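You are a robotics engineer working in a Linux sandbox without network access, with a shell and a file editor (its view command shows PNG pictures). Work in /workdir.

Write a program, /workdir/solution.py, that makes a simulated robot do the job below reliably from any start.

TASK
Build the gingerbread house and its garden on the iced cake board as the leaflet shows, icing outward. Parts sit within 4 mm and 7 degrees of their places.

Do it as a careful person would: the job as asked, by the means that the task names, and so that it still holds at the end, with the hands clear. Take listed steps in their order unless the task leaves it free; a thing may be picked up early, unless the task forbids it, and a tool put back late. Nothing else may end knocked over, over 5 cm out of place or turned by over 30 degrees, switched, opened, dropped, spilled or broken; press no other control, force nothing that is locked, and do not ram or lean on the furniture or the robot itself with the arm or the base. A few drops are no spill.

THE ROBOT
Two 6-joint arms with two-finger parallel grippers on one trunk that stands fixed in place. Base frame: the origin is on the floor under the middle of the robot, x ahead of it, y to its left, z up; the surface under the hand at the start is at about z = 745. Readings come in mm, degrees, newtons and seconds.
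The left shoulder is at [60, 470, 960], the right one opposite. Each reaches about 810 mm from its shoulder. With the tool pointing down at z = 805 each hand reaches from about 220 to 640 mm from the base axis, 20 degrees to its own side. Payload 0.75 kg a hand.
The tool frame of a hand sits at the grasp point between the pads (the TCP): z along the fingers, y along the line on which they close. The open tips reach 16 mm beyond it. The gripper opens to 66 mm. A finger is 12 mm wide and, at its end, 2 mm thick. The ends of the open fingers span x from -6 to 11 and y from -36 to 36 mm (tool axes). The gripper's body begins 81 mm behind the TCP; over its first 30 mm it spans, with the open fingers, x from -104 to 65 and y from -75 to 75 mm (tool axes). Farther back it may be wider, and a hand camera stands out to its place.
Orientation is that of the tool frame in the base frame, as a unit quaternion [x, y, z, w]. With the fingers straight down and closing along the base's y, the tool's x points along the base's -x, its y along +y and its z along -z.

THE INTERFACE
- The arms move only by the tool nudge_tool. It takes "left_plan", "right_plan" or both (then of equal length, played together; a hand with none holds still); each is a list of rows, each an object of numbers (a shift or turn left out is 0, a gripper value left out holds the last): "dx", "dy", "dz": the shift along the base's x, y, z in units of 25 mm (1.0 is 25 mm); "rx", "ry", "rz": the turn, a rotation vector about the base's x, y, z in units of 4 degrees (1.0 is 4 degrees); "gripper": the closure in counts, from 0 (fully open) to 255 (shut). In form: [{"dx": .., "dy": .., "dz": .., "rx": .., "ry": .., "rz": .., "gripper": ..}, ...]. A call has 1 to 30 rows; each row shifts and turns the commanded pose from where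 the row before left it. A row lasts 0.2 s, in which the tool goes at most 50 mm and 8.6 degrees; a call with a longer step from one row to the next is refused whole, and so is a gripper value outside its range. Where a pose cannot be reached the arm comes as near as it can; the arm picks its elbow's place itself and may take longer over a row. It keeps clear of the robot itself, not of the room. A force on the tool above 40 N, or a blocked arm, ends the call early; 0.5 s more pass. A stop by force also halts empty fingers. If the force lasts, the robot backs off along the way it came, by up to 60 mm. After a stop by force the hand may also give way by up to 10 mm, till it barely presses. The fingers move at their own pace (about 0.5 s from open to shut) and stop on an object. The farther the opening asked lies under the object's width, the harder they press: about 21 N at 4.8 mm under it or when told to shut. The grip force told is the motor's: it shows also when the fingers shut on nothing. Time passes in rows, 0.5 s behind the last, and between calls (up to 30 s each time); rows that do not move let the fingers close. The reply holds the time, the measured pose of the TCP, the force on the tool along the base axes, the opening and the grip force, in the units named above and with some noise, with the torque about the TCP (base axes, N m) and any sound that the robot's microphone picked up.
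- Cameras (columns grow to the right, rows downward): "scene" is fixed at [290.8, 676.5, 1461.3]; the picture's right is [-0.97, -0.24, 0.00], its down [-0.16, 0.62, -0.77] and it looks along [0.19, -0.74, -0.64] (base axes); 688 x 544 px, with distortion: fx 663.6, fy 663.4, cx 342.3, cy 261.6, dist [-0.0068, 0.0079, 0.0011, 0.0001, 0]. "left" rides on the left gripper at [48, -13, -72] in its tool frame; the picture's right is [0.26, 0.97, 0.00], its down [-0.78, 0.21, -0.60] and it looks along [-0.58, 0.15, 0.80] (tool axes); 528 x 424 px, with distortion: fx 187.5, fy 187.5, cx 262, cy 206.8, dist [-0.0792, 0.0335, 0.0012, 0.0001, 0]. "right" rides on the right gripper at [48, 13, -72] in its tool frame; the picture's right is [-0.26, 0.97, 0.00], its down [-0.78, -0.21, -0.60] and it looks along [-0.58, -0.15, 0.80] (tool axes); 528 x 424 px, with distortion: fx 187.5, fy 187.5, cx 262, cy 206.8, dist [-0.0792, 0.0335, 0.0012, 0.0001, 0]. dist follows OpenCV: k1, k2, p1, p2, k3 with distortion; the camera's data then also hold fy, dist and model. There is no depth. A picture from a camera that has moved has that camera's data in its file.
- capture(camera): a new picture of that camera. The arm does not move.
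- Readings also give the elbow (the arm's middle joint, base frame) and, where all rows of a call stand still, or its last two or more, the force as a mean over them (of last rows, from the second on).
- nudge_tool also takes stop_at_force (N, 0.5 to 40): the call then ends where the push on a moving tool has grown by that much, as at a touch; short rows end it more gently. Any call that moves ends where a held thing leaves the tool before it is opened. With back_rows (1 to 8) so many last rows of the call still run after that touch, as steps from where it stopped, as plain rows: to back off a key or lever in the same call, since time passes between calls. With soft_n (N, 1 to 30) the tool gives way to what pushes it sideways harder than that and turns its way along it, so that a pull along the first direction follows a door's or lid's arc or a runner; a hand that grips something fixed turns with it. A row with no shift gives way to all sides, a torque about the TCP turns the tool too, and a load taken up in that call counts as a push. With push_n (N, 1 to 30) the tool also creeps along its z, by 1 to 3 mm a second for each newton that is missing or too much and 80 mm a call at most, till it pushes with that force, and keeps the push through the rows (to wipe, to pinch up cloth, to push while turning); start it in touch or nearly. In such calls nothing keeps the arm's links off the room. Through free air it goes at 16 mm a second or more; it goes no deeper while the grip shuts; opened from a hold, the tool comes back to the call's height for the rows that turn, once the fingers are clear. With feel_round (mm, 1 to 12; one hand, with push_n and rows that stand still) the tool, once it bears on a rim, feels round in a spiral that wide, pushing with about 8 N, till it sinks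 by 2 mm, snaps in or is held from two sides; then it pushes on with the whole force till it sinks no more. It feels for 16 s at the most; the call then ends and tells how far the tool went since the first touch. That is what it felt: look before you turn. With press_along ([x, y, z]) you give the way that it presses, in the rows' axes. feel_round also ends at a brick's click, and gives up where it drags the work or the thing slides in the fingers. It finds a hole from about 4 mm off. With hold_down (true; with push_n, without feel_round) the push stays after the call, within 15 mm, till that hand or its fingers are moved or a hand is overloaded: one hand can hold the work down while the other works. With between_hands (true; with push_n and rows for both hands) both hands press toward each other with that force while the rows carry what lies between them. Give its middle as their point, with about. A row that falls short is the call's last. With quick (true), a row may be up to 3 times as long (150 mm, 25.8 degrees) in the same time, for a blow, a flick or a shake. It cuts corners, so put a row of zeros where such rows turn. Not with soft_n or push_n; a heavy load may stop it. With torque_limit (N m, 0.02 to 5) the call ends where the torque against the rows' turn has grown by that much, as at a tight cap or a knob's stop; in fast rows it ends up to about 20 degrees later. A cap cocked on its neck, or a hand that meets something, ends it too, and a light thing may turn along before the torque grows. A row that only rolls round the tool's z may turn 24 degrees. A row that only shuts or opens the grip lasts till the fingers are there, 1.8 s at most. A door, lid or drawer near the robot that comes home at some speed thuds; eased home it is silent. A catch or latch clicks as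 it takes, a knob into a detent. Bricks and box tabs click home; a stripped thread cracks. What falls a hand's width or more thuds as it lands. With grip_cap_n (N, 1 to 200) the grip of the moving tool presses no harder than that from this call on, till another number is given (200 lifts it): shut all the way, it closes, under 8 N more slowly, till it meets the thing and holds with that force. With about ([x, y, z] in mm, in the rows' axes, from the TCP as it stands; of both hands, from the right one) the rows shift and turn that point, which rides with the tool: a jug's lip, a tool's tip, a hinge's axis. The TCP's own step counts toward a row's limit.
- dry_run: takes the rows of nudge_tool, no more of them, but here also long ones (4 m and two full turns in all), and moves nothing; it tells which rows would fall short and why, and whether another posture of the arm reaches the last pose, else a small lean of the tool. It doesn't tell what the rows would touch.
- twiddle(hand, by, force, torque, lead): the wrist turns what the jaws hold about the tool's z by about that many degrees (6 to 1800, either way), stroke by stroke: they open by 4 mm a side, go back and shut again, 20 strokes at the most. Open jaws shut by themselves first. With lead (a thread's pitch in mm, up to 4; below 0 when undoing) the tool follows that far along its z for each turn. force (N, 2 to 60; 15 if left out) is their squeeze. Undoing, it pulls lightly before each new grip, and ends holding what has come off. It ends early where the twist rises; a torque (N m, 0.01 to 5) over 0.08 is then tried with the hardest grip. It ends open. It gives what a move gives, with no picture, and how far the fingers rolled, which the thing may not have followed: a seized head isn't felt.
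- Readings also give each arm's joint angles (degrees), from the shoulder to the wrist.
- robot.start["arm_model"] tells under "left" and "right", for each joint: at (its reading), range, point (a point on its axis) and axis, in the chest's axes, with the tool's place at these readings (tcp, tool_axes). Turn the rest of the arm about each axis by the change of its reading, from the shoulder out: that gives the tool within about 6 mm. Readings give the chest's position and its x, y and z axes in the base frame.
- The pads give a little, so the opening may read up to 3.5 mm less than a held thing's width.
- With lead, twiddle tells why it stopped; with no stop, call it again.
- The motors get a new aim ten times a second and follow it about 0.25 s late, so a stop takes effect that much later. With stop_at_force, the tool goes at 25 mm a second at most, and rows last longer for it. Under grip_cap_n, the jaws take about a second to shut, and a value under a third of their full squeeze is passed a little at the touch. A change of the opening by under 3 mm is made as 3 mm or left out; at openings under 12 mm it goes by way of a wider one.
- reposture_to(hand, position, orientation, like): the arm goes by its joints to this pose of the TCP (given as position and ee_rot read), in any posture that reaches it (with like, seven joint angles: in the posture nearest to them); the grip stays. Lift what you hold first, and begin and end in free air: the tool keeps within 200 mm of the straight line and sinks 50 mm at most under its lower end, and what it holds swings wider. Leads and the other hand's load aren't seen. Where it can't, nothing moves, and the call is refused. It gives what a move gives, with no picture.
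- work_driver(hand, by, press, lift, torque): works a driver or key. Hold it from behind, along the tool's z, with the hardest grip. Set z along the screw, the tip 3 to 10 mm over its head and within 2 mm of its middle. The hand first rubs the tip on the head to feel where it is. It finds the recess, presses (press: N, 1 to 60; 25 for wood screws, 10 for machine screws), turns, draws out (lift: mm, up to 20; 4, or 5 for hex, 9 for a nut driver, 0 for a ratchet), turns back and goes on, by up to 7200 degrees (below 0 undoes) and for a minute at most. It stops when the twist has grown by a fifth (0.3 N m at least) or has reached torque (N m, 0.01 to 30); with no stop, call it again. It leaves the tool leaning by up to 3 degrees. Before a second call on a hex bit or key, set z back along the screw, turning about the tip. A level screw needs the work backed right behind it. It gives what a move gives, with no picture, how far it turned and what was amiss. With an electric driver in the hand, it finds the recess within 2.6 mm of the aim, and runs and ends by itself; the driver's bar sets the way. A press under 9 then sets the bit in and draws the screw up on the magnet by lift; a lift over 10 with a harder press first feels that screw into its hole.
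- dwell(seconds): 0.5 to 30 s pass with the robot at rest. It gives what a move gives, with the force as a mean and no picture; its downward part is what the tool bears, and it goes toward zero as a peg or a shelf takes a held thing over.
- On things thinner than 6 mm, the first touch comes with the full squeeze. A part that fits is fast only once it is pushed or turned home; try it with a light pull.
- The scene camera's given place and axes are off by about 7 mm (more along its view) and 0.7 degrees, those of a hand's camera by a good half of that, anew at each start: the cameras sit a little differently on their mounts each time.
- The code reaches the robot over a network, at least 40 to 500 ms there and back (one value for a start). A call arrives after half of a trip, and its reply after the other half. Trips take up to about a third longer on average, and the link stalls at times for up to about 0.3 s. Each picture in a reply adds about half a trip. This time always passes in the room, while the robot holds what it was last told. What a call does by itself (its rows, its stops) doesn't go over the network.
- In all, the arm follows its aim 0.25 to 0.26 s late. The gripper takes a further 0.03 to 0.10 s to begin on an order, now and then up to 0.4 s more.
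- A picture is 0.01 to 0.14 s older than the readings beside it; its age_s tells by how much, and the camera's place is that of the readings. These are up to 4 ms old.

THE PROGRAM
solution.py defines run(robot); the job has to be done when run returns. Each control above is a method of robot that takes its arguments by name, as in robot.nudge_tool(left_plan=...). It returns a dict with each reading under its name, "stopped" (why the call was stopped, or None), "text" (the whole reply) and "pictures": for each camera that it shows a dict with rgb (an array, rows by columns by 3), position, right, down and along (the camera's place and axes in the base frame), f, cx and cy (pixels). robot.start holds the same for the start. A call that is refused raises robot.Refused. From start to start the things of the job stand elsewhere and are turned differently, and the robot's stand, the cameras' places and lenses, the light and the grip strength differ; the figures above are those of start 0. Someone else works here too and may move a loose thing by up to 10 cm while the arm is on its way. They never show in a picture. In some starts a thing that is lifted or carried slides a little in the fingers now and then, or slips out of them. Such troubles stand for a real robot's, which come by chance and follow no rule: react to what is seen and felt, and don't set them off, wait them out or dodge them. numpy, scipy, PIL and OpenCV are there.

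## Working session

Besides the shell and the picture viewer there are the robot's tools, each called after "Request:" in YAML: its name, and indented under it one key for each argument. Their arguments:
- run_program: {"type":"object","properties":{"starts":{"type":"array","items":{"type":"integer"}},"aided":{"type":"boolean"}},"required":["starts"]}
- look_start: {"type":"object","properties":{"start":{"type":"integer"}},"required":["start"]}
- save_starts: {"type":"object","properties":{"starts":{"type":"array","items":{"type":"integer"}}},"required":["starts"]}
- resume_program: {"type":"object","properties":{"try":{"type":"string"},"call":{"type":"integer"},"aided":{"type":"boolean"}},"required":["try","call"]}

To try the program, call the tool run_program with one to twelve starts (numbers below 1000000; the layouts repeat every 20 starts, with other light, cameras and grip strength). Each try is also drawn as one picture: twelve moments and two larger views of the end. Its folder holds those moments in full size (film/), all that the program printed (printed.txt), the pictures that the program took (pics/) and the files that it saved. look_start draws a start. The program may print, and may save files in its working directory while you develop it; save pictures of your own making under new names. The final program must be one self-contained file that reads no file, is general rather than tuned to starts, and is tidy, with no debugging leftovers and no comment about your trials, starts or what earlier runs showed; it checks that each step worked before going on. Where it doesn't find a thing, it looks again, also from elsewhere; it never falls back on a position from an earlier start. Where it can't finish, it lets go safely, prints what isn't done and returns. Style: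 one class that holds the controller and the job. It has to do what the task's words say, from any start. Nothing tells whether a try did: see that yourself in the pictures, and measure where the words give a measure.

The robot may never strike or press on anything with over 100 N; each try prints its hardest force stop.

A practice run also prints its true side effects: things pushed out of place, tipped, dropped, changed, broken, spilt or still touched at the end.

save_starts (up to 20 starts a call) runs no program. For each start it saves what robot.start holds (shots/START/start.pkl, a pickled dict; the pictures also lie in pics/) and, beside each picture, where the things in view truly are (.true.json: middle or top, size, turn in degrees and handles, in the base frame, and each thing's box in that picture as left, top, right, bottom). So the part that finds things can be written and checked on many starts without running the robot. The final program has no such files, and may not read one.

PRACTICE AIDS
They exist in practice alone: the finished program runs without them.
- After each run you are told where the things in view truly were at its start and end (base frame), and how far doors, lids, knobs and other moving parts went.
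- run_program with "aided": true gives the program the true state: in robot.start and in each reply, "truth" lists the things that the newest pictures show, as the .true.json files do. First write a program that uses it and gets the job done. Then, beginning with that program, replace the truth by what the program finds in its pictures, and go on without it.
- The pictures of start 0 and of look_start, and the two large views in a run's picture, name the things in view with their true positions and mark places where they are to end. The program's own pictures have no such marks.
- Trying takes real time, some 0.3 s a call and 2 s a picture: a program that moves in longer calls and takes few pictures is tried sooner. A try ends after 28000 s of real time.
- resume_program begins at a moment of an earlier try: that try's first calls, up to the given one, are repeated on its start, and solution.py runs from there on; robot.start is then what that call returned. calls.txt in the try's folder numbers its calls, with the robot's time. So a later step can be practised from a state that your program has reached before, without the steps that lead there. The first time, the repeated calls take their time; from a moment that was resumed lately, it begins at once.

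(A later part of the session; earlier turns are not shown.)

```bash
cd /workdir && cat src/a_geom.py src/b_shapes.py src/bb_parts.py src/bc_robot.py
```

```text
"""Builds the gingerbread house and its garden on the iced cake board."""
import itertools
from types import SimpleNamespace as Record

import cv2
import numpy as np
from scipy.linalg import block_diag
from scipy.sparse.csgraph import dijkstra
from scipy.spatial import ConvexHull
from scipy.spatial.transform import Rotation

# Lengths are in mm and angles in radians. A pose is a 4 x 4 matrix.
DEG = np.pi / 180
X, Y, Z = np.eye(3)
TABLE = 745.0
HANDS = ("left", "right")


# ---------------------------------------------------------------- poses

def unit(v):
    return v / np.maximum(np.linalg.norm(v, axis=-1, keepdims=True), 1e-12)


def wrap(angle):
    return (angle + np.pi) % (2 * np.pi) - np.pi


def rot(vector):
    return cv2.Rodrigues(np.asarray(vector, float))[0]


def rotvec(R):
    return Rotation.from_matrix(R).as_rotvec()


def pose(p=(0, 0, 0), R=None):
    T = np.eye(4)
    T[:3, 3] = p
    if R is not None:
        T[:3, :3] = R
    return T


def flat(x, y, yaw, z=TABLE):
    return pose((x, y, z), rot(Z * yaw))


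def yaw_of(T):
    return np.arctan2(T[1, 0], T[0, 0])


def inv(T):
    return pose(-T[:3, :3].T @ T[:3, 3], T[:3, :3].T)


def apply(T, points):
    return np.asarray(points, float) @ T[:3, :3].T + T[:3, 3]


def shifted(T, by):
    T = T.copy()
    T[..., :3, 3] += by
    return T


def poses(p, y, z):
    """Poses from rows of origins and of y and z axes."""
    T = np.tile(np.eye(4), (len(z), 1, 1))
    T[:, :3, 0], T[:, :3, 1], T[:, :3, 2], T[:, :3, 3] = np.cross(y, z), y, z, p
    return T


def nudged(T, step):
    """The pose shifted and turned by a six-vector given in its own axes."""
    return T @ pose(step[:3], rot(step[3:]))


def offset(A, B):
    """The six-vector that nudges A to B."""
    D = inv(A) @ B
    return np.r_[D[:3, 3], rotvec(D[:3, :3])]


def apart(A, B):
    step = offset(A, B)
    return np.linalg.norm(step[:3]), np.linalg.norm(step[3:])


def between(A, B, share):
    return nudged(A, offset(A, B) * share)


# ---------------------------------------------------------------- arm kinematics

UPPER, ELBOW_BEND, FORE, HAND = np.hypot(300, 60), np.arctan2(60, 300), 300.0, 200.0
SHOULDER = {"left": np.array([60, 470, 960.0]), "right": np.array([60, -470, 960.0])}
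JOINT_SIGN = {"left": np.array([-1, 1, 1, -1, 1, -1.0]), "right": np.ones(6)}


def chain(hand, q):
    """Tool pose, and a point and the axis of each joint."""
    R1 = rot(Z * q[0])
    R3 = R1 @ rot(Y * (q[1] + q[2]))
    R4 = R3 @ rot(Z * q[3])
    R = R4 @ rot(Y * q[4]) @ rot(Z * q[5])
    shoulder = SHOULDER[hand]
    elbow = shoulder + R1 @ rot(Y * (q[1] + ELBOW_BEND)) @ Z * UPPER
    wrist = elbow + R3[:, 2] * FORE
    points = np.array([shoulder, shoulder, elbow, wrist, wrist, wrist])
    axes = np.array([Z, R1[:, 1], R1[:, 1], R3[:, 2], R4[:, 1], R[:, 2]])
    return pose(wrist + R[:, 2] * HAND, R), points, axes


def forward(hand, q):
    return chain(hand, q)[0]


def inverse(hand, T):
    """Joint angles for tool poses; beyond reach the arm comes out straight."""
    w = T[..., :3, 3] - T[..., :3, 2] * HAND - SHOULDER[hand]
    bend = np.arccos(np.clip((np.sum(w * w, -1) - UPPER ** 2 - FORE ** 2) / (2 * UPPER * FORE), -1, 1))
    heading = np.arctan2(w[..., 1], w[..., 0])
    lean = np.arctan2(np.hypot(w[..., 0], w[..., 1]), w[..., 2]) - np.arctan2(FORE * np.sin(bend), UPPER + FORE * np.cos(bend))
    c, s, cp, sp = np.cos(heading), np.sin(heading), np.cos(lean + bend), np.sin(lean + bend)
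    M = np.moveaxis(np.array([[c * cp, s * cp, -sp], [-s, c, 0 * c], [c * sp, s * sp, cp]]), (0, 1), (-2, -1)) @ T[..., :3, :3]
    return np.stack([heading, lean - ELBOW_BEND, bend + ELBOW_BEND, np.arctan2(M[..., 1, 2], M[..., 0, 2]),
                     np.arccos(np.clip(M[..., 2, 2], -1, 1)), np.arctan2(M[..., 2, 1], -M[..., 2, 0])], -1)


def leeway(q):
    """How far joint angles lie within the ranges that keep the arm bent and its wrist off the singular pose."""
    return np.minimum(q - DEG * np.array([-150, -100, 24, -165, 11, -171]), DEG * np.array([150, 67, 160, 165, 122, 171]) - q)


# ---------------------------------------------------------------- shapes
# A shape is made of slabs (extruded outlines), rods (capsules), hulls (convex solids) and lines (drawn edges).

def loop_edges(loops):
    return np.concatenate(loops), np.concatenate([np.roll(loop, -1, 0) for loop in loops])


def wound(loop, sense):
    loop = np.array(loop, float)
    a, b = loop_edges([loop])
    return loop if sense * np.sum(a[:, 0] * b[:, 1] - a[:, 1] * b[:, 0]) > 0 else loop[::-1]


def lifted(points, z):
    return np.c_[points, np.full(len(points), z)]


def dotted(a, b, spacing):
    """Points along segments: the segment of each, and how far along it lies."""
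    counts = np.maximum(np.ceil(np.linalg.norm(b - a, axis=1) / spacing), 1).astype(int)
    which = np.repeat(np.arange(len(a)), counts)
    share = (np.arange(len(which)) - np.repeat(np.cumsum(counts) - counts, counts) + 0.5) / counts[which]
    return a[which] + (b - a)[which] * share[:, None], which, share


def slab(outline, low, high, colour, holes=(), T=np.eye(4), side=None):
    """An outline in the xy plane of T, extruded from low to high; side is the colour of its rim."""
    loops = [wound(outline, 1)] + [wound(hole, -1) for hole in holes]
    a, b = loop_edges(loops)
    starts = np.cumsum([0] + [len(loop) for loop in loops])
    before = np.concatenate([s + np.roll(np.arange(len(loop)), 1) for s, loop in zip(starts, loops)])
    rim = np.r_[a, dotted(a, b, 5)[0]]
    return Record(a=a, b=b, before=before, normal=lifted(unit(b - a)[:, ::-1] * [1, -1], 0), low=low, high=high,
                  box=(np.r_[a.min(0), low], np.r_[a.max(0), high]), T=T, Ti=inv(T), colour=colour, side=side or colour,
                  balls=lifted(apply(T, np.r_[lifted(rim, low), lifted(rim, high)]), 0))


def rod(a, b, radius, colour, ends=True):
    a, b = np.array([a, b], float)
    return Record(a=a, b=b, radius=radius, colour=colour, ends=ends,
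                  balls=lifted(np.linspace(a, b, 2 + int(np.linalg.norm(b - a) / max(radius, 4))), radius))


def hull(corners, spacing=6, colour=None):
    corners = np.array(corners, float)
    body = ConvexHull(corners)
    faces = body.equations
    first, k = np.nonzero(np.arange(len(faces))[:, None] < body.neighbors)
    sides = np.stack([faces[first], faces[body.neighbors[first, k]]])
    a, b = corners[body.simplices[first, k - 1]], corners[body.simplices[first, k - 2]]
    crease = np.sum(sides[0, :, :3] * sides[1, :, :3], 1) < 0.97
    return Record(faces=np.unique(faces.round(4), axis=0), a=a, b=b, sides=sides, colour=colour, box=(corners.min(0), corners.max(0)),
                  balls=lifted(np.r_[corners[body.vertices], dotted(a[crease], b[crease], spacing)[0]], 0))


def lathe(profile, colour, n=14):
    """A convex solid turned about z from pairs of radius and height."""
    return hull(np.concatenate([lifted(circle(0, 0, radius * 1.015, n), z) for radius, z in profile]), 12, colour)


def block(x0, x1, y0, y1, z0, z1, spacing=8):
    return hull(list(itertools.product((x0, x1), (y0, y1), (z0, z1))), spacing)


def line(points, out, colour):
    """An open edge with the colour on one side; out points to the other."""
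    points = np.array(points, float)
    return Record(rows=np.stack([points[:-1], points[1:], np.broadcast_to(out, points[1:].shape)], 1), facing=None, colour=colour)


def mark(outline, level, colour, T=np.eye(4)):
    """A patch of colour on the face of a slab at that level."""
    a, b = loop_edges([wound(outline, 1)])
    out = lifted(unit(b - a)[:, ::-1] * [1, -1], 0) @ T[:3, :3].T
    return Record(rows=np.stack([apply(T, lifted(a, level)), apply(T, lifted(b, level)), out], 1),
                  facing=T[:3, 2] * (1 if level >= 0 else -1), colour=colour)


def shape(slabs=(), rods=(), hulls=(), lines=()):
    balls = np.concatenate([piece.balls for piece in (*slabs, *rods, *hulls)] or [np.zeros((1, 4))])
    box = np.array([(balls[:, :3] - balls[:, 3:]).min(0), (balls[:, :3] + balls[:, 3:]).max(0)])
    return Record(slabs=slabs, rods=rods, hulls=hulls, lines=lines, balls=balls, box=box, middle=box.mean(0),
                  radius=np.max(np.linalg.norm(balls[:, :3] - box.mean(0), axis=1) + balls[:, 3]),
                  rod_a=np.array([r.a for r in rods]), rod_b=np.array([r.b for r in rods]),
                  rod_radius=np.array([r.radius for r in rods]))


def rectangle(x0, x1, y0, y1):
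    return [(x0, y0), (x1, y0), (x1, y1), (x0, y1)]


def circle(x, y, radius, n=12):
    angles = np.arange(n) * 2 * np.pi / n
    return np.c_[x + radius * np.cos(angles), y + radius * np.sin(angles)]


def mirrored(half):
    """A symmetric outline from its right half."""
    return list(half) + [(-x, y) for x, y in reversed(half) if x != 0]


def in_outline(s, p):
    x, y = p[:, :1], p[:, 1:2]
    dy = s.b[:, 1] - s.a[:, 1]
    crossing = s.a[:, 0] + (y - s.a[:, 1]) * (s.b[:, 0] - s.a[:, 0]) / np.where(dy == 0, 1e-9, dy)
    return np.sum(((s.a[:, 1] > y) != (s.b[:, 1] > y)) & (x < crossing), 1) % 2 == 1


def box_span(box, origin, d):
    d = np.where(np.abs(d) < 1e-9, 1e-9, d)
    t0, t1 = (box[0] - origin) / d, (box[1] - origin) / d
    return np.maximum(np.minimum(t0, t1).max(1), 0), np.maximum(t0, t1).min(1)


def box_distance(box, points):
    return np.linalg.norm(np.maximum(np.maximum(box[0] - points, points - box[1]), 0), axis=-1)


def cast_slab(s, origin, d):
    origin, d = apply(s.Ti, origin), d @ s.T[:3, :3]
    depth = np.full(len(d), np.inf)
    near, far = box_span(s.box, origin, d)
    hit = np.flatnonzero(near < far)
    if len(hit):
        d, near, far = d[hit], near[hit], far[hit]
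        edge, gap = s.b - s.a, s.a - origin[:2]
        det = d[:, :1] * edge[:, 1] - d[:, 1:2] * edge[:, 0]
        det = np.where(np.abs(det) < 1e-12, 1e-12, det)
        t = (gap[:, 0] * edge[:, 1] - gap[:, 1] * edge[:, 0]) / det
        share = (gap[:, 0] * d[:, 1:2] - gap[:, 1] * d[:, :1]) / det
        t = np.where((share >= 0) & (share <= 1) & (t >= near[:, None] - 1e-6) & (t <= far[:, None]), t, np.inf).min(1)
        depth[hit] = np.where(in_outline(s, origin + d * (near + 1e-6)[:, None]), near, t)
    return depth


def cast_hull(h, origin, d):
    rate = d @ h.faces[:, :3].T
    t = -(h.faces[:, :3] @ origin + h.faces[:, 3]) / np.where(rate == 0, 1e-12, rate)
    near, far = np.where(rate < 0, t, -np.inf).max(1), np.where(rate < 0, np.inf, t).min(1)
    return np.where((near < far) & (near > 0), near, np.inf)


def cast(form, origin, d):
    """How far unit rays from origin go before they meet the shape, all in its own axes."""
    depth = np.full(len(d), np.inf)
    near, far = box_span(form.box, origin, d)
    hit = np.flatnonzero(near < far)
    if not len(hit):
        return depth
    d = d[hit]
    found = [cast_slab(s, origin, d) for s in form.slabs] + [cast_hull(h, origin, d) for h in form.hulls]
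    if form.rods:
        a, e = form.rod_a - origin, form.rod_b - form.rod_a
        da, de = d @ a.T, d @ e.T
        aa, ae, ee = np.sum(a * a, 1), np.sum(a * e, 1), np.sum(e * e, 1)
        share = np.clip((da * de - ae) / np.maximum(ee - de * de, 1e-9), 0, 1)
        t = da + share * de
        room = form.rod_radius ** 2 - (aa + 2 * share * ae + share ** 2 * ee - t * t)
        found.append(np.where((room > 0) & (t > 0), t - np.sqrt(np.abs(room)), np.inf).min(1))
    depth[hit] = np.min(found, 0) if found else np.inf
    return depth


def segment_distance(p, a, b):
    """Distances of points (rows) to segments (columns)."""
    e = b - a
    ee = np.maximum(np.sum(e * e, 1), 1e-9)
    along = p @ e.T - np.sum(a * e, 1)
    share = np.clip(along / ee, 0, 1)
    square = np.sum(p * p, 1)[:, None] - 2 * p @ a.T + np.sum(a * a, 1) - 2 * share * along + share ** 2 * ee
    return np.sqrt(np.maximum(square, 0))


def distance(form, points):
    """Distances of points to the shape, negative inside."""
    found = []
    for s in form.slabs:
        p = apply(s.Ti, points)
        across = segment_distance(p[:, :2], s.a, s.b).min(1) * np.where(in_outline(s, p), -1, 1)
        along = np.maximum(s.low - p[:, 2], p[:, 2] - s.high)
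        found.append(np.hypot(np.maximum(across, 0), np.maximum(along, 0)) + np.minimum(np.maximum(across, along), 0))
    for h in form.hulls:
        depth = (points @ h.faces[:, :3].T + h.faces[:, 3]).max(1)
        found.append(np.where(depth > 0, np.maximum(depth, box_distance(h.box, points)), depth))
    if form.rods:
        found.append((segment_distance(points, form.rod_a, form.rod_b) - form.rod_radius).min(1))
    return np.min(found, 0)


def room_between(form, other, T, enough):
    """The gap between two shapes, the other at pose T in the first one's axes, as far as it is less than enough."""
    least = enough
    for a, b, to_a in ((form, other, T), (other, form, inv(T))):
        points = apply(to_a, b.balls[:, :3])
        near = box_distance(a.box, points) - b.balls[:, 3] < max(least, 0.1)
        if near.any():
            least = min(least, np.min(distance(a, points[near]) - b.balls[near, 3]))
    return least


def outline(form, eye):
    """The shape's outlines as seen from eye: rows of segment start, end and outward direction, and their colours."""
    rows, colours = [np.zeros((0, 3, 3))], [np.zeros(0, str)]

    def add(more, colour):
        rows.append(more)
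        colours.append(np.broadcast_to(colour, len(more)))

    def add_rim(s, a, b, out, colour):
        add(np.stack([apply(s.T, a), apply(s.T, b), out @ s.T[:3, :3].T], 1), colour)

    for s in form.slabs:
        e = apply(s.Ti, eye)
        front = np.sum((e[:2] - s.a) * s.normal[:, :2], 1) > 0
        for level, up in ((s.low, -1), (s.high, 1)):
            face = (e[2] - level) * up > 0
            rim = front != face
            add_rim(s, lifted(s.a[rim], level), lifted(s.b[rim], level), s.normal[rim] + up * Z, s.colour if face else s.side)
            if face and s.side != s.colour:
                add_rim(s, lifted(s.a[front], level), lifted(s.b[front], level), s.normal[front] - up * Z, s.colour)
        turn = (front != front[s.before]) & (np.cross(s.normal[s.before], s.normal)[:, 2] > 0)
        add_rim(s, lifted(s.a[turn], s.low), lifted(s.a[turn], s.high), (s.normal + s.normal[s.before])[turn], s.side)
    for h in form.hulls:
        front = h.sides @ np.r_[eye, 1] > 0
        rim = (front[0] != front[1]) & bool(h.colour)
        add(np.stack([h.a[rim], h.b[rim], h.sides[:, rim, :3].sum(0)], 1), h.colour or "")
    for drawn in form.lines:
        if drawn.facing is None or unit(eye - drawn.rows[0, 0]) @ drawn.facing > 0.2:
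            add(drawn.rows, drawn.colour)
    for r in form.rods:
        axis = unit(r.b - r.a + 1e-6)
        angles = np.linspace(0, np.pi, (13 if r.radius > 8 else 7) if r.ends else 2)[:, None]
        ring = []
        for centre, sense in ((r.b, 1), (r.a, -1)):
            sight = eye - centre
            lean = min(r.radius / np.linalg.norm(sight), 0.9)
            sight = unit(sight)
            side = unit(np.cross(axis, sight))
            spokes = sense * (np.cos(angles) * side + np.sin(angles) * np.cross(sight, side))
            ring.append(np.stack([centre + r.radius * (spokes * np.sqrt(1 - lean ** 2) + sight * lean), spokes], 1))
        ring = np.concatenate(ring)
        pairs = np.stack([ring[:, 0], np.roll(ring[:, 0], -1, 0), ring[:, 1] + np.roll(ring[:, 1], -1, 0)], 1)
        add(pairs if r.ends else pairs[1::2], r.colour)
    return np.concatenate(rows), np.concatenate(colours)


# ---------------------------------------------------------------- the kit
# A colour is a mean and a deviation of redness, blueness and brightness, and how the first two go with the others.

COLOURS = {
    "icing": ((0.2, -0.2, 5.25), (0.07, 0.05, 0.17), (-0.2, 0)),
    "rim": ((1.1, -0.1, 3.6), (0.3, 0.13, 0.3), (0, 0)),
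    "pink": ((0.95, -0.12, 4.6), (0.2, 0.1, 0.3), (-0.5, 0)),
    "green": ((-0.15, -0.67, 4.4), (0.13, 0.2, 0.42), (0, 0)),
    "yellow": ((0.35, -1.1, 4.75), (0.11, 0.33, 0.33), (0, 0)),
    "hole": ((0.5, -0.25, 3.5), (0.35, 0.2, 0.5), (0, 0)),
    "finger": ((0.28, -0.17, 3.6), (0.15, 0.1, 0.36), (0, 0)),
    "ginger": ((0.75, -0.7, 4.2), (0.1, 0.15, 0.35), (0, 0)),
    "door": ((1.45, -0.45, 3.9), (0.22, 0.15, 0.3), (0, 0)),
    "wood": ((0.4, -0.46, 4.8), (0.07, 0.08, 0.36), (-0.17, -0.4)),
    "white": ((0.25, -0.22, 5.1), (0.07, 0.07, 0.22), (-0.2, 0)),
    "red": ((1.5, -0.05, 4.2), (0.27, 0.1, 0.35), (0, 0)),
    "table": ((0.08, -0.07, 5.0), (0.06, 0.05, 0.3), (0, 0)),
}

# The board's frame is the middle of its top, with the rings toward -y. A cookie stands on its origin with x along its
# foot and its icing toward -y. A sweet's axis is its z.
BOARD_TOP = 758.0
UPRIGHT = pose(R=rot(X * 90 * DEG))


def board_shape():
    rods = []
    for s, t in itertools.product((-1, 1), (-1, 1)):
        rods.append(rod((s * 46 + t * 6.95, 3.3, 3), (s * 46 + t * 6.95, 60.7, 3), 3.6, "pink"))
        rods.append(rod((s * 46 - 4.9, 32 + t * 64.9, 2.8), (s * 46 + 4.9, 32 + t * 64.9, 2.8), 3.5, "pink"))
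        rods.append(rod((s * 115 + t * 33.5, -25, 2.2), (s * 115 + t * 33.5, -15, 2.2), 3.4, "green"))
        rods += [rod((s * 115 + t * 14.2, y, 2.2), (s * 115 + t * 24.9, y, 2.2), 3.4, "green") for y in (-26.9, -13.1)]
    for x, colour in ((-70, "pink"), (0, "yellow"), (70, "green")):
        rods += [rod(a, b, 2.65, colour, False) for a, b in zip(*loop_edges([lifted(circle(x, -84, 15.4, 14), 2.6)]))]
    return shape([slab(rectangle(-155, 155, -108, 108), TABLE - BOARD_TOP, 0, "icing", side="rim")], rods,
                 lines=[mark(circle(x, -48, 2.4), 0, "hole") for x in (-40, 40)])


def cookie(half, colour, holes=(), patches=()):
    return shape([slab(mirrored(half), -3.5, 3.5, colour, holes, UPRIGHT)],
                 lines=[mark(patch, 4, patch_colour, UPRIGHT) for patch, patch_colour in patches])


def slot(x, mouth, end, chamfer=2.0):
    lip = mouth + np.sign(end - mouth) * chamfer
    return [(x - 4.2 - chamfer, mouth), (x - 4.2, lip), (x - 4.2, end), (x + 4.2, end), (x + 4.2, lip), (x + 4.2 + chamfer, mouth)]


def gable(patch, colour):
    peg = [(56.7, 0), (56.7, 8.5), (53.6, 13), (47.2, 13), (44.1, 8.5), (44.1, 0)]
    peg = [((down + out) / 2 ** 0.5, 128 + (out - down) / 2 ** 0.5) for down, out in peg]
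    return cookie(slot(46, 0, 30.5) + [(64, 0), (64, 64)] + peg + [(0, 128)], "ginger", patches=[(patch, colour)])


def holder(width, length, height, slots):
    top = [corner for y in reversed(slots) for corner in slot(y, height, 8, 0)[4:0:-1]]
    profile = [(length / 2, 0), (length / 2, height)] + top + [(-length / 2, height), (-length / 2, 0)]
    return shape([slab(profile, -width / 2, width / 2, "wood", T=pose(R=np.array([Y, Z, X]).T))])


def gumdrop(colour):
    return shape(hulls=[lathe([(11.4, 0), (11.6, 8), (9.7, 18), (7.2, 21.2), (3, 23)], colour)])


TIERS = [(30, 0), (30, 5.5), (17.3, 27.8), (23.4, 27.8), (12.1, 46.5), (16.3, 46.5)]
PANEL_SLOTS, TREE_SLOTS = (np.arange(6) - 2.5) * 52, (np.arange(4) - 1.5) * 50
BOARD = board_shape()
WALL = cookie([(61, 0), (61, 58)] + slot(44.5, 58, 29)[::-1], "ginger",
              patches=[(rectangle(s * 8.8, s * 28.6, 18.7, 43), "yellow") for s in (-1, 1)])
DOOR_GABLE = gable(list(circle(0, 34.7, 14, 16)[:9]) + [(-14, 2), (14, 2)], "door")
WINDOW_GABLE = gable(circle(0, 43.7, 15, 16), "green")
ROOF = cookie([(64, 0), (64, 100)], "ginger", [rectangle(s * 39.6, s * 49.2, 42.1, 58.1) for s in (-1, 1)])
GREEN_TREE = cookie(TIERS + [(6.7, 70)] + slot(0, 70, 35, 1.6)[:2:-1], "green")
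WHITE_TREE = cookie(slot(0, 0, 36)[3:] + TIERS + [(8.7, 63.6), (10, 63.6), (0, 86)], "white")
STICK = shape(hulls=[lathe([(6, -60), (6, 60)], "stripes")])
LOLLIPOP = shape(rods=[rod((0, 0, 0.9), (0, 0, -0.9), 11, "red"), rod((0, 0, -10), (0, 0, -49.5), 2.2, "white")])
PANEL_RACK, TREE_RACK = holder(110, 296, 26, PANEL_SLOTS), holder(70, 186, 17, TREE_SLOTS)
CANDY_BOARD = shape([slab(rectangle(-45, 45, -125, 125), 0, 14.3, "wood")])
LEAFLET = shape([slab(rectangle(-210, 210, 0, 322), -2, 2, "white", T=pose(R=rot(X * 55 * DEG)))])


def on_board(x, y, yaw=0, z=0):
    return flat(x, y, yaw * DEG, z)


def roof_place(side):
    return on_board(0, 32, side * 90, 128) @ pose(R=rot(X * -45 * DEG)) @ pose((0, -3.5, -101))


def kind(form, colour, width, centre, keys, way=Z, clear=0.0, engage=0.0, drop=0.0, grip=200):
    """A kind of part; its keys are the points that have to fit. It comes to its place against way: it is free above clear,
    is guided below engage, and is let go at drop above its seat. It is gripped across width, with a force of grip at most."""
    return Record(form=form, colour=colour, width=width, centre=np.array(centre, float), keys=np.array(keys, float), way=way,
                  clear=clear, engage=engage, drop=drop, grip=grip)


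def pair(x, z):
    return [(-x, 0, z), (x, 0, z)]


KINDS = {
    "wall": kind(WALL, "ginger", 7, (0, 0, 28), pair(61, 0), clear=7, engage=7),
    "door gable": kind(DOOR_GABLE, "ginger", 7, (0, 0, 52), pair(46, 0), clear=58, engage=58),
    "window gable": kind(WINDOW_GABLE, "ginger", 7, (0, 0, 52), pair(46, 0), clear=58, engage=58),
    "roof": kind(ROOF, "ginger", 7, (0, 0, 50), pair(44, 50), -Y, clear=13, engage=13, drop=1),
    "stick": kind(STICK, "stripes", 12, (0, 0, 0), [Z * 60, Z * -60], Y, clear=4, engage=4, drop=3),
    "green tree": kind(GREEN_TREE, "green", 7, (0, 0, 24), pair(30, 0), clear=6, engage=6),
    "white tree": kind(WHITE_TREE, "white", 7, (0, 0, 30), pair(8, 0), clear=70, engage=70),
    "lollipop": kind(LOLLIPOP, "red", 22, (0, 0, 0), [Z * -51], clear=12, engage=12),
    **{f"{colour} gumdrop": kind(gumdrop(colour), colour, 22, (0, 0, 12.5), [Z * 0], clear=6, engage=6, drop=2, grip=5)
       for colour in ("red", "yellow", "green")},
}

# The leaflet's steps: the kind of part and its places on the board.
STEPS = [
    ("wall", [on_board(s * 46, 32, s * 90) for s in (-1, 1)]),
    ("door gable", [on_board(0, 32 - 44.5)]),
    ("window gable", [on_board(0, 32 + 44.5, 180)]),
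    ("roof", [roof_place(s) for s in (-1, 1)]),
    ("stick", [on_board(0, 32, 0, 134) @ UPRIGHT]),
    ("green tree", [on_board(s * 115, -20) for s in (-1, 1)]),
    ("white tree", [on_board(s * 115, -20, 90) for s in (-1, 1)]),
    ("lollipop", [on_board(s * 40, -48, 0, 40) for s in (-1, 1)]),
    ("red gumdrop", [on_board(-70, -84)]),
    ("yellow gumdrop", [on_board(0, -84)]),
    ("green gumdrop", [on_board(70, -84)]),
]

# What the holders bring: the kind of part and its pose on the holder.
HOLDERS = {
    "panel rack": (PANEL_RACK, [(name, pose((0, y, 8))) for name, y in
                                zip(("wall", "wall", "door gable", "window gable", "roof", "roof"), PANEL_SLOTS)]),
    "tree rack": (TREE_RACK, [(name, pose((0, y, 8))) for name, y in
                              zip(("green tree", "green tree", "white tree", "white tree"), TREE_SLOTS)]),
    "candy board": (CANDY_BOARD, [("stick", pose((-25, 51.5, 23)) @ UPRIGHT)]),
}


# ---------------------------------------------------------------- the robot's own shapes
# A finger's frame is the tool's, shifted out along y to the finger's tip.

def finger_shape(side):
    flip = np.array([1, side, 1])

    def inner(x, z):
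        return x, (15 - z) * 0.0986, z

    def edge(points, out):
        return line(np.array(points) * flip, np.array(out) * flip, "finger")

    wedge = [inner(-0.4, 15.5), inner(9, 15.5), (-0.4, 2.3, 15.5), (9.1, 2.3, 15.5), inner(-22.2, -45), inner(21, -45),
             (-22.2, 27.8, -45), (21.3, 27.8, -45)]
    base = [inner(-22.2, -45), inner(21, -40), inner(-26, -56), inner(29, -52), inner(-20, -82), inner(21, -82),
            (-22.2, 27.8, -45), (21, 26, -40), (29, 32, -52), (-26, 32, -56), (-20, 36, -82), (21, 36, -82)]
    return shape(hulls=[hull(np.array(wedge) * flip, 4), hull(np.array(base) * flip)],
                 lines=[edge([inner(-0.4, 15.5), inner(-22.2, -45)], (-1, -0.3, 0.3)),
                        edge([inner(8, 15.1), inner(-0.4, 15.1)], (0, -1, 1)),
                        edge([(9.1, 2.3, 15), (17.2, 19.3, -25)], (1, 1, 0.3)),
                        edge([inner(8.1, -28), inner(10.6, -41)], (-1, -0.2, 0)),
                        edge([inner(10, -43), inner(17, -50.4)], (-1, 0, -1)),
                        edge([inner(15, -56.7), inner(6, -56.7)], (0, 0, 1))])


def palm_shape(side):
    """The gripper's body with both camera housings and the wrist; side is that of the camera along y."""
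    return shape(hulls=[block(-24, 24, -75, 75, -108, -81), block(-108, -58, -22, 22, -137, -95), block(-60, 24, -24, 24, -150, -100),
                        block(24, 66, side * 13 - 18, side * 13 + 18, -100, -68)],
                 rods=[rod((0, 0, -150), (0, 0, -200), 32, "finger")])


FINGERS = {side: finger_shape(side) for side in (-1, 1)}
PALMS = {"left": palm_shape(-1), "right": palm_shape(1)}
FOREARM = shape(rods=[rod((0, 0, 0), (0, 0, FORE), 33, "finger")])
UPPER_ARM = shape(rods=[rod((0, 0, 0), (0, 0, UPPER), 55, "finger")])


def solid(form, T, colour="finger", body=None, margin=0.0):
    """A shape at a pose; margin is the gap that it is to keep when it moves."""
    return Record(form=form, T=T, colour=colour, body=body, margin=margin)


def hand_solids(hand, T, gap):
    return [solid(FINGERS[side], T @ pose(Y * side * gap / 2), margin=1) for side in (-1, 1)] + [solid(PALMS[hand], T, margin=5)]


def arm_solids(hand, q):
    _, points, _ = chain(hand, q)
    return [solid(form, pose(points[k], rot(Z * q[0]) @ rot(Y * lean)), margin=10)
            for form, k, lean in ((FOREARM, 2, q[1] + q[2]), (UPPER_ARM, 1, q[1] + ELBOW_BEND))]
```

```bash
cd /workdir && cat src/c_vision.py src/cc_belief.py src/d_fit.py
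```

```text
# ---------------------------------------------------------------- cameras

def camera_pose(picture):
    u, _, vt = np.linalg.svd(np.array([picture["right"], picture["down"], picture["along"]], float).T)
    return pose(picture["position"], u @ vt)


def make_view(picture):
    K = np.array([[picture["f"], 0, picture["cx"]], [0, picture.get("fy", picture["f"]), picture["cy"]], [0, 0, 1.0]])
    rgb = np.asarray(picture["rgb"], np.float32)
    return Record(rgb=rgb, tones=tone(cv2.GaussianBlur(rgb, (0, 0), 0.7)), maps={}, K=K, T=camera_pose(picture),
                  dist=np.array(picture.get("dist", np.zeros(5)), float))


def to_pixels(view, c):
    """Pixels of points given in the camera's axes; those out of the lens's field land far outside."""
    depth = np.maximum(c[:, 2], 1e-6)
    x, y = c[:, 0] / depth, c[:, 1] / depth
    r = np.minimum(x * x + y * y, 9.0)
    k1, k2, p1, p2, k3 = view.dist
    gain = 1 + r * (k1 + r * (k2 + r * k3))
    u = x * gain + 2 * p1 * x * y + p2 * (r + 2 * x * x)
    v = y * gain + p1 * (r + 2 * y * y) + 2 * p2 * x * y
    return np.clip(np.stack([u * view.K[0, 0] + view.K[0, 2], v * view.K[1, 1] + view.K[1, 2]], 1), -2e4, 2e4)


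def project(view, points):
    return to_pixels(view, apply(inv(view.T), np.reshape(points, (-1, 3))))


def rays(view, pixels):
    pixels = np.asarray(pixels, float).reshape(-1, 1, 2)
    n = cv2.undistortPointsIter(pixels, view.K, view.dist, None, None, (1, 12, 0)).reshape(-1, 2)
    return unit(np.c_[n, np.ones(len(n))]) @ view.T[:3, :3].T


def on_level(view, pixels, z):
    d = rays(view, pixels)
    return view.T[:3, 3] + d * ((z - view.T[2, 3]) / np.minimum(d[:, 2], -1e-3))[:, None]


def inside(view, pixels, margin=2):
    h, w = view.rgb.shape[:2]
    u, v = pixels[..., 0], pixels[..., 1]
    return (u >= margin) & (v >= margin) & (u <= w - 1 - margin) & (v <= h - 1 - margin)


def lookup(image, pixels):
    """Values of an image at an array of pixels, interpolated."""
    maps = pixels.reshape(-1, 2).astype(np.float32)
    padded = np.zeros((-(-max(len(maps), 1) // 512) * 512, 2), np.float32)
    padded[:len(maps)] = maps
    values = cv2.remap(image, padded.reshape(-1, 512, 2), None, cv2.INTER_LINEAR, borderMode=cv2.BORDER_REPLICATE)
    return values.reshape((-1,) + image.shape[2:])[:len(maps)].reshape(pixels.shape[:-1] + image.shape[2:])



# ---------------------------------------------------------------- the belief
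# All poses are frames in one Kalman filter. A frame hangs on a parent; a tool's frame hangs on its arm, whose joints
# truly stand off their readings by a fixed amount and by a sag that grows with gravity's lever.

def new_belief():
    return Record(frames=[], arms=[], P=np.zeros((0, 0)))


def new_unknowns(belief, sigma):
    belief.P = block_diag(belief.P, np.diag(np.square(sigma)))
    return slice(len(belief.P) - len(sigma), len(belief.P))


def six(shift, turn):
    """Deviations for a frame from those of its place (mm) and its turn (degrees)."""
    return np.r_[np.ones(3) * shift, np.ones(3) * turn * DEG]


TOOL_NOISE = six(0.7, 0.15)


def new_frame(belief, T, sigma, parent=None, arm=None, **more):
    belief.frames.append(Record(T=T, parent=parent, arm=arm, at=new_unknowns(belief, sigma), **more))
    return belief.frames[-1]


def new_arm(belief, hand, q, mount):
    arm = Record(hand=hand, q=q, errors=np.zeros(12), at=new_unknowns(belief, DEG * np.r_[1.5, 1, 1, 3, 3, 3, 0, .7, .7, 1, 1, 0]))
    arm.tool = new_frame(belief, np.eye(4), TOOL_NOISE, arm=arm)
    arm.camera = new_frame(belief, mount, six(4, 0.4), arm.tool)
    belief.arms.append(arm)
    return arm


def levers(hand, q):
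    """Gravity's lever about each joint, in half metres."""
    T, points, axes = chain(hand, q)
    return np.sum(axes * np.cross(T[:3, 3] - T[:3, 2] * 110 - points, -Z), 1) / 500


def true_angles(arm, q):
    return q + arm.errors[:6] + arm.errors[6:] * levers(arm.hand, q)


def world(f):
    if f.arm:
        return forward(f.arm.hand, true_angles(f.arm, f.arm.q)) @ f.T
    return f.T if f.parent is None else world(f.parent) @ f.T


def adjoint(T):
    """Turns a small nudge of a frame at pose T into the same motion in the axes that T is given in."""
    A = np.zeros((6, 6))
    A[:3, :3] = A[3:, 3:] = T[:3, :3]
    A[:3, 3:] = np.cross(T[:3, 3], T[:3, :3].T).T
    return A


def sensitivity(belief, f):
    """How a frame moves in the base axes with each unknown."""
    if f is None:
        return np.zeros((6, len(belief.P)))
    J = sensitivity(belief, f.parent)
    J[:, f.at] = adjoint(world(f))
    if f.arm:
        _, points, axes = chain(f.arm.hand, true_angles(f.arm, f.arm.q))
        twists = np.c_[np.cross(points, axes), axes].T
        J[:, f.arm.at] = np.c_[twists, twists * levers(f.arm.hand, f.arm.q)]
    return J


def relative_sensitivity(belief, f, other):
    """How a frame is nudged against another one with each unknown."""
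    return adjoint(inv(world(f))) @ (sensitivity(belief, f) - sensitivity(belief, other))


def doubt(belief, f, other, points=((0, 0, 0),)):
    """The largest deviation (mm) of points of a frame against another frame."""
    J = relative_sensitivity(belief, f, other)
    S = J @ belief.P @ J.T
    moves = [adjoint(pose(-np.array(p, float)))[:3] for p in points]
    return max(np.sqrt(np.linalg.eigvalsh(A @ S @ A.T)[-1]) for A in moves)


def shift_belief(belief, step):
    for f in belief.frames:
        if step[f.at].any():
            f.T = nudged(f.T, step[f.at])
    for arm in belief.arms:
        arm.errors = arm.errors + step[arm.at]


def snapshot(belief):
    return [f.T for f in belief.frames], [arm.errors for arm in belief.arms], belief.P.copy()


def restore(belief, kept):
    for f, T in zip(belief.frames, kept[0]):
        f.T = T
    for arm, errors in zip(belief.arms, kept[1]):
        arm.errors = errors
    belief.P = kept[2].copy()


def loosen(belief, f, sigma, keep=1.0):
    """Adds doubt to a frame, and keeps only that share of what tied it to the rest."""
    belief.P[f.at] *= keep
    belief.P[:, f.at] *= keep
    belief.P[f.at, f.at] += np.diag(np.square(sigma))


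def set_frame(belief, f, T, sigma, parent=None):
    f.T, f.parent = T, parent
    loosen(belief, f, sigma, 0)


def hang(belief, f, parent):
    """Gives a frame a new parent without moving it."""
    A = np.eye(len(belief.P))
    A[f.at] = relative_sensitivity(belief, f, parent)
    belief.P = A @ belief.P @ A.T
    f.T, f.parent = (world(f) if parent is None else inv(world(parent)) @ world(f)), parent


def set_angles(belief, arm, q):
    """New readings; what was learnt of the tool's local error fades as the arm moves on."""
    keep = np.exp(-np.linalg.norm(q - arm.q) / (40 * DEG))
    arm.q, arm.tool.T = q, between(np.eye(4), arm.tool.T, keep)
    loosen(belief, arm.tool, TOOL_NOISE * np.sqrt(1 - keep ** 2), keep)


def angles_for(arm, T):
    """The readings at which the tool truly has pose T."""
    q = inverse(arm.hand, T @ inv(arm.tool.T)) - arm.errors[:6]
    return q - arm.errors[6:] * levers(arm.hand, q)


# ---------------------------------------------------------------- fitting shapes to pictures
# A body is a frame with a shape. The scene lists all that may hide it: records of a shape, its pose and its colour.

def tone(rgb):
    """Redness, blueness and brightness, as logarithms."""
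    log = np.log(rgb + 10)
    return np.stack([log[..., 0] - log[..., 1], log[..., 2] - log[..., 1], log.mean(-1)], -1)


def unlike(tones, colour):
    """How many deviations the tones lie from a colour."""
    if colour == "stripes":
        return np.minimum(unlike(tones, "red"), unlike(tones, "white"))
    mean, deviation, slope = COLOURS[colour]
    d = tones - np.array(mean, np.float32)
    return np.sqrt(((d[..., 0] - slope[0] * d[..., 2]) / deviation[0]) ** 2
                   + ((d[..., 1] - slope[1] * d[..., 0]) / deviation[1]) ** 2 + (d[..., 2] / deviation[2]) ** 2)


def likeness(view, colour, blur=0):
    """A map of how well each pixel has the colour, from 0 to 1."""
    if (colour, blur) not in view.maps:
        view.maps[colour, blur] = (cv2.GaussianBlur(likeness(view, colour), (0, 0), blur) if blur
                                   else np.clip((3.8 - unlike(view.tones, colour)) / 1.6, 0, 1).astype(np.float32))
    return view.maps[colour, blur]


def first_hit(view, scene, d):
    """Depth and index of the thing that each ray from the camera meets first."""
    depths = np.full((len(scene) + 1, len(d)), 1e9)
    for row, thing in zip(depths, scene):
        row[:] = cast(thing.form, apply(inv(thing.T), view.T[:3, 3]), d @ thing.T[:3, :3])
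    return depths.min(0), depths.argmin(0)


def visible_edges(view, body, scene, spacing=3.5):
    """Points on the body's outline that the view should show against another colour."""
    T = world(body)
    eye = apply(inv(T), view.T[:3, 3])
    rows, colours = outline(body.form, eye)
    length = np.linalg.norm(rows[:, 1] - rows[:, 0], axis=1)
    points, which, share = dotted(rows[:, 0], rows[:, 1], 0.8)
    along = unit(rows[:, 1] - rows[:, 0])[which]
    uv = project(view, apply(T, points))
    tangent = project(view, apply(T, points + along * 0.1)) - uv
    scale = np.linalg.norm(tangent, axis=1) * 10
    run = np.cumsum(np.where(inside(view, uv, 4), scale * (length / np.bincount(which))[which], 0))
    corner = np.minimum(share, 1 - share) * length[which] * scale
    keep = np.flatnonzero((np.diff(run // spacing, prepend=0) > 0) & ((corner > 1.2) | (length[which] < 6)))
    points, uv, which, along = points[keep], uv[keep], which[keep], along[keep]
    out = np.cross(along, points - eye)
    out = unit(out * np.sign(np.sum(out * rows[which, 2], 1))[:, None])
    normal = unit(tangent[keep])[:, ::-1] * [1, -1]
    normal *= np.sign(np.sum(normal * (project(view, apply(T, points + out * 0.1)) - uv), 1))[:, None]
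    colours, reach = colours[which], np.linalg.norm(points - eye, axis=1)
    keep = cast(body.form, eye, unit(points + out * 0.15 - eye)) > reach - 2.5
    others = [thing for thing in scene if thing.body is not body]
    if others and keep.any():
        depth, hit = first_hit(view, others, rays(view, np.concatenate([uv + 3 * normal, uv - 2.5 * normal])))
        behind = np.array([thing.colour for thing in others] + [""])[hit[:len(uv)]]
        keep &= (depth[:len(uv)] > reach - 3) & (depth[len(uv):] > reach - 3)
        keep &= (behind != colours) | (depth[:len(uv)] < reach + 1) & (colours != body.colour)
    return Record(body=body, points=points[keep], uv=uv[keep], normal=normal[keep], colours=colours[keep])


def measure_edges(view, edges, reach):
    """Looks along each outline point's normal for the step out of its colour."""
    steps = np.arange(-2 * reach - 4, 2 * reach + 5) / 2
    path = edges.uv[:, None] + steps[:, None] * edges.normal[:, None]
    aside = edges.normal[:, None, ::-1] * [0.8, -0.8]
    profile = (lookup(view.rgb, path + aside) + lookup(view.rgb, path - aside)) / 2
    tones = tone(profile)
    slope = np.linalg.norm(profile[:, 2:] - profile[:, :-2], axis=2)
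    off = np.zeros(tones.shape[:2], np.float32)
    for colour in np.unique(edges.colours):
        off[edges.colours == colour] = unlike(tones[edges.colours == colour], colour)
    inner, outer = off[:, 1:-7], off[:, 7:-1]
    contrast = np.linalg.norm((tones[:, 7:-1] - tones[:, 1:-7]) * np.float32([2, 2, 1]), axis=2)
    before, peak, after = slope[:, 2:-4], slope[:, 3:-3], slope[:, 4:-2]
    merit = (np.clip((4.6 - inner) / 1.5, 0, 1) * np.clip((outer - inner + 0.3) / 1.2, 0, 1) * np.clip((contrast - 0.07) / 0.2, 0, 1)
             * (peak >= before) * (peak > after) * inside(view, path[:, 4:-4]))
    strength = np.sqrt(peak / np.maximum((peak * (merit > 0)).max(1, keepdims=True), 1e-6))
    best = np.argmax(merit * strength * np.exp(-np.square(steps[4:-4] / reach)), 1)
    rows = np.arange(len(best))
    b, p, a = before[rows, best], peak[rows, best], after[rows, best]
    shift = steps[4:-4][best] + 0.25 * (a - b) / np.maximum(2 * p - a - b, 1e-6)
    edges.merit = merit[rows, best]
    edges.found = edges.uv + np.where(edges.merit > 0, shift, 0)[:, None] * edges.normal
    return edges


def misses(view, edges):
    """How far each found edge lies from the outline (pixels), and how the outline moves as the body is nudged."""
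    p = edges.points
    uv = np.split(project(view, apply(world(edges.body), np.concatenate([p, p + X * 0.05, p + Y * 0.05, p + Z * 0.05]))), 4)
    gradient = np.stack([np.sum((moved - uv[0]) * edges.normal, 1) * 20 for moved in uv[1:]], 1)
    return np.sum((edges.found - uv[0]) * edges.normal, 1), np.c_[gradient, np.cross(p, gradient)]


def edge_equations(view, edges, tolerance):
    """Robust normal equations for the body's nudge; all its edges may be seen a little too far out or in."""
    miss, J = misses(view, edges)
    J = lifted(J, 1)
    weight = edges.merit / (1 + (miss / tolerance) ** 2) ** 2 / (1.2 * tolerance) ** 2
    H, g = J.T @ (J * weight[:, None]), J.T @ (miss * weight)
    share = H[:6, 6] / (H[6, 6] + 1 / 0.2 ** 2)
    return H[:6, :6] - np.outer(share, H[6, :6]), g[:6] - share * g[6]


def fit(belief, view, bodies, scene, reaches=(8, 4, 2.5), blurs=()):
    """Corrects the belief so that the bodies' outlines lie on the view's edges; gives the edges of each body."""
    view.T = world(view.frame)
    total = search(belief, view, bodies, scene(), blurs) if blurs else np.zeros(len(belief.P))
    groups = []
    for reach in reaches:
        things = scene()
        groups = [visible_edges(view, body, things, 3.5 if reach < 5 else 5) for body in bodies]
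        groups = [measure_edges(view, edges, reach) for edges in groups if len(edges.uv) > 2]
        if not groups:
            return []
        J = np.concatenate([relative_sensitivity(belief, edges.body, view.frame) for edges in groups])
        PJ = belief.P @ J.T
        S = J @ PJ + np.diag(np.tile(six(0.12, 0.08) ** 2, len(groups)))
        for share in (0.8, 0.5, 0.35, 0.3):
            H, g = zip(*[edge_equations(view, edges, max(reach * share, 0.8)) for edges in groups])
            H = block_diag(*H)
            gain = np.linalg.solve((H @ S + np.eye(len(S))).T, PJ.T).T
            step = gain @ (np.concatenate(g) + H @ J @ total) - total
            shift_belief(belief, step)
            total += step
            view.T = world(view.frame)
    belief.P = belief.P - gain @ H @ PJ.T
    belief.P = (belief.P + belief.P.T) / 2
    for edges in groups:
        edges.good = (edges.merit > 0.2) & (np.abs(misses(view, edges)[0]) < 1.3)
    return groups


def support(groups, body=None):
    """How many outline points were found where the fit has them, and how many were looked for."""
    good = np.concatenate([edges.good for edges in groups if body is None or edges.body is body] + [np.zeros(0, bool)])
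    return int(good.sum()), len(good)


def agreement(view, edges, steps, blur):
    """For each trial nudge of a body: how well its outline then parts its colours from the rest."""
    p = edges.points @ Rotation.from_rotvec(steps[:, 3:]).as_matrix().transpose(0, 2, 1) + steps[:, None, :3]
    uv = project(view, apply(world(edges.body), p.reshape(-1, 3))).reshape(len(steps), -1, 2)
    total = np.zeros(len(steps))
    for colour in np.unique(edges.colours):
        pick = edges.colours == colour
        image, step = likeness(view, colour, blur), edges.normal[pick] * (blur + 0.7)
        total += np.sum((lookup(image, uv[:, pick] - step) - lookup(image, uv[:, pick] + step)) * inside(view, uv[:, pick]), 1)
    return total


def search(belief, view, bodies, scene, blurs, count=400):
    """Shifts the belief, within its doubt, to where the bodies' colours fit best, by ever narrower random trials."""
    groups = [edges for edges in (visible_edges(view, body, scene, 9) for body in bodies) if len(edges.uv)]
    if not groups:
        return np.zeros(len(belief.P))
    J = np.concatenate([relative_sensitivity(belief, edges.body, view.frame) for edges in groups])
    scale = np.tile([1, 1, 1, 60, 60, 60], len(groups))[:, None]
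    values, vectors = np.linalg.eigh(J * scale @ belief.P @ (J * scale).T)
    wide = values >= min(0.5, values[-1])
    modes = belief.P @ (J * scale).T @ (vectors[:, wide] / np.sqrt(values[wide]))
    rng, n = np.random.default_rng(0), wide.sum()
    best, spread = np.zeros((1, n)), np.eye(n)
    for blur in blurs:
        trials = np.r_[best, best[rng.integers(len(best), size=count)] + rng.standard_normal((count, n)) @ np.linalg.cholesky(spread).T]
        steps = np.split(trials @ (J @ modes).T, len(groups), 1)
        score = sum(agreement(view, edges, step, blur) for edges, step in zip(groups, steps)) - 0.1 * np.sum(trials ** 2, 1)
        best = trials[np.argsort(-score)[:12]]
        spread = 0.2 * spread + 0.25 * np.atleast_2d(np.cov(best.T))
    shift_belief(belief, modes @ best[0])
    view.T = world(view.frame)
    return modes @ best[0]
```

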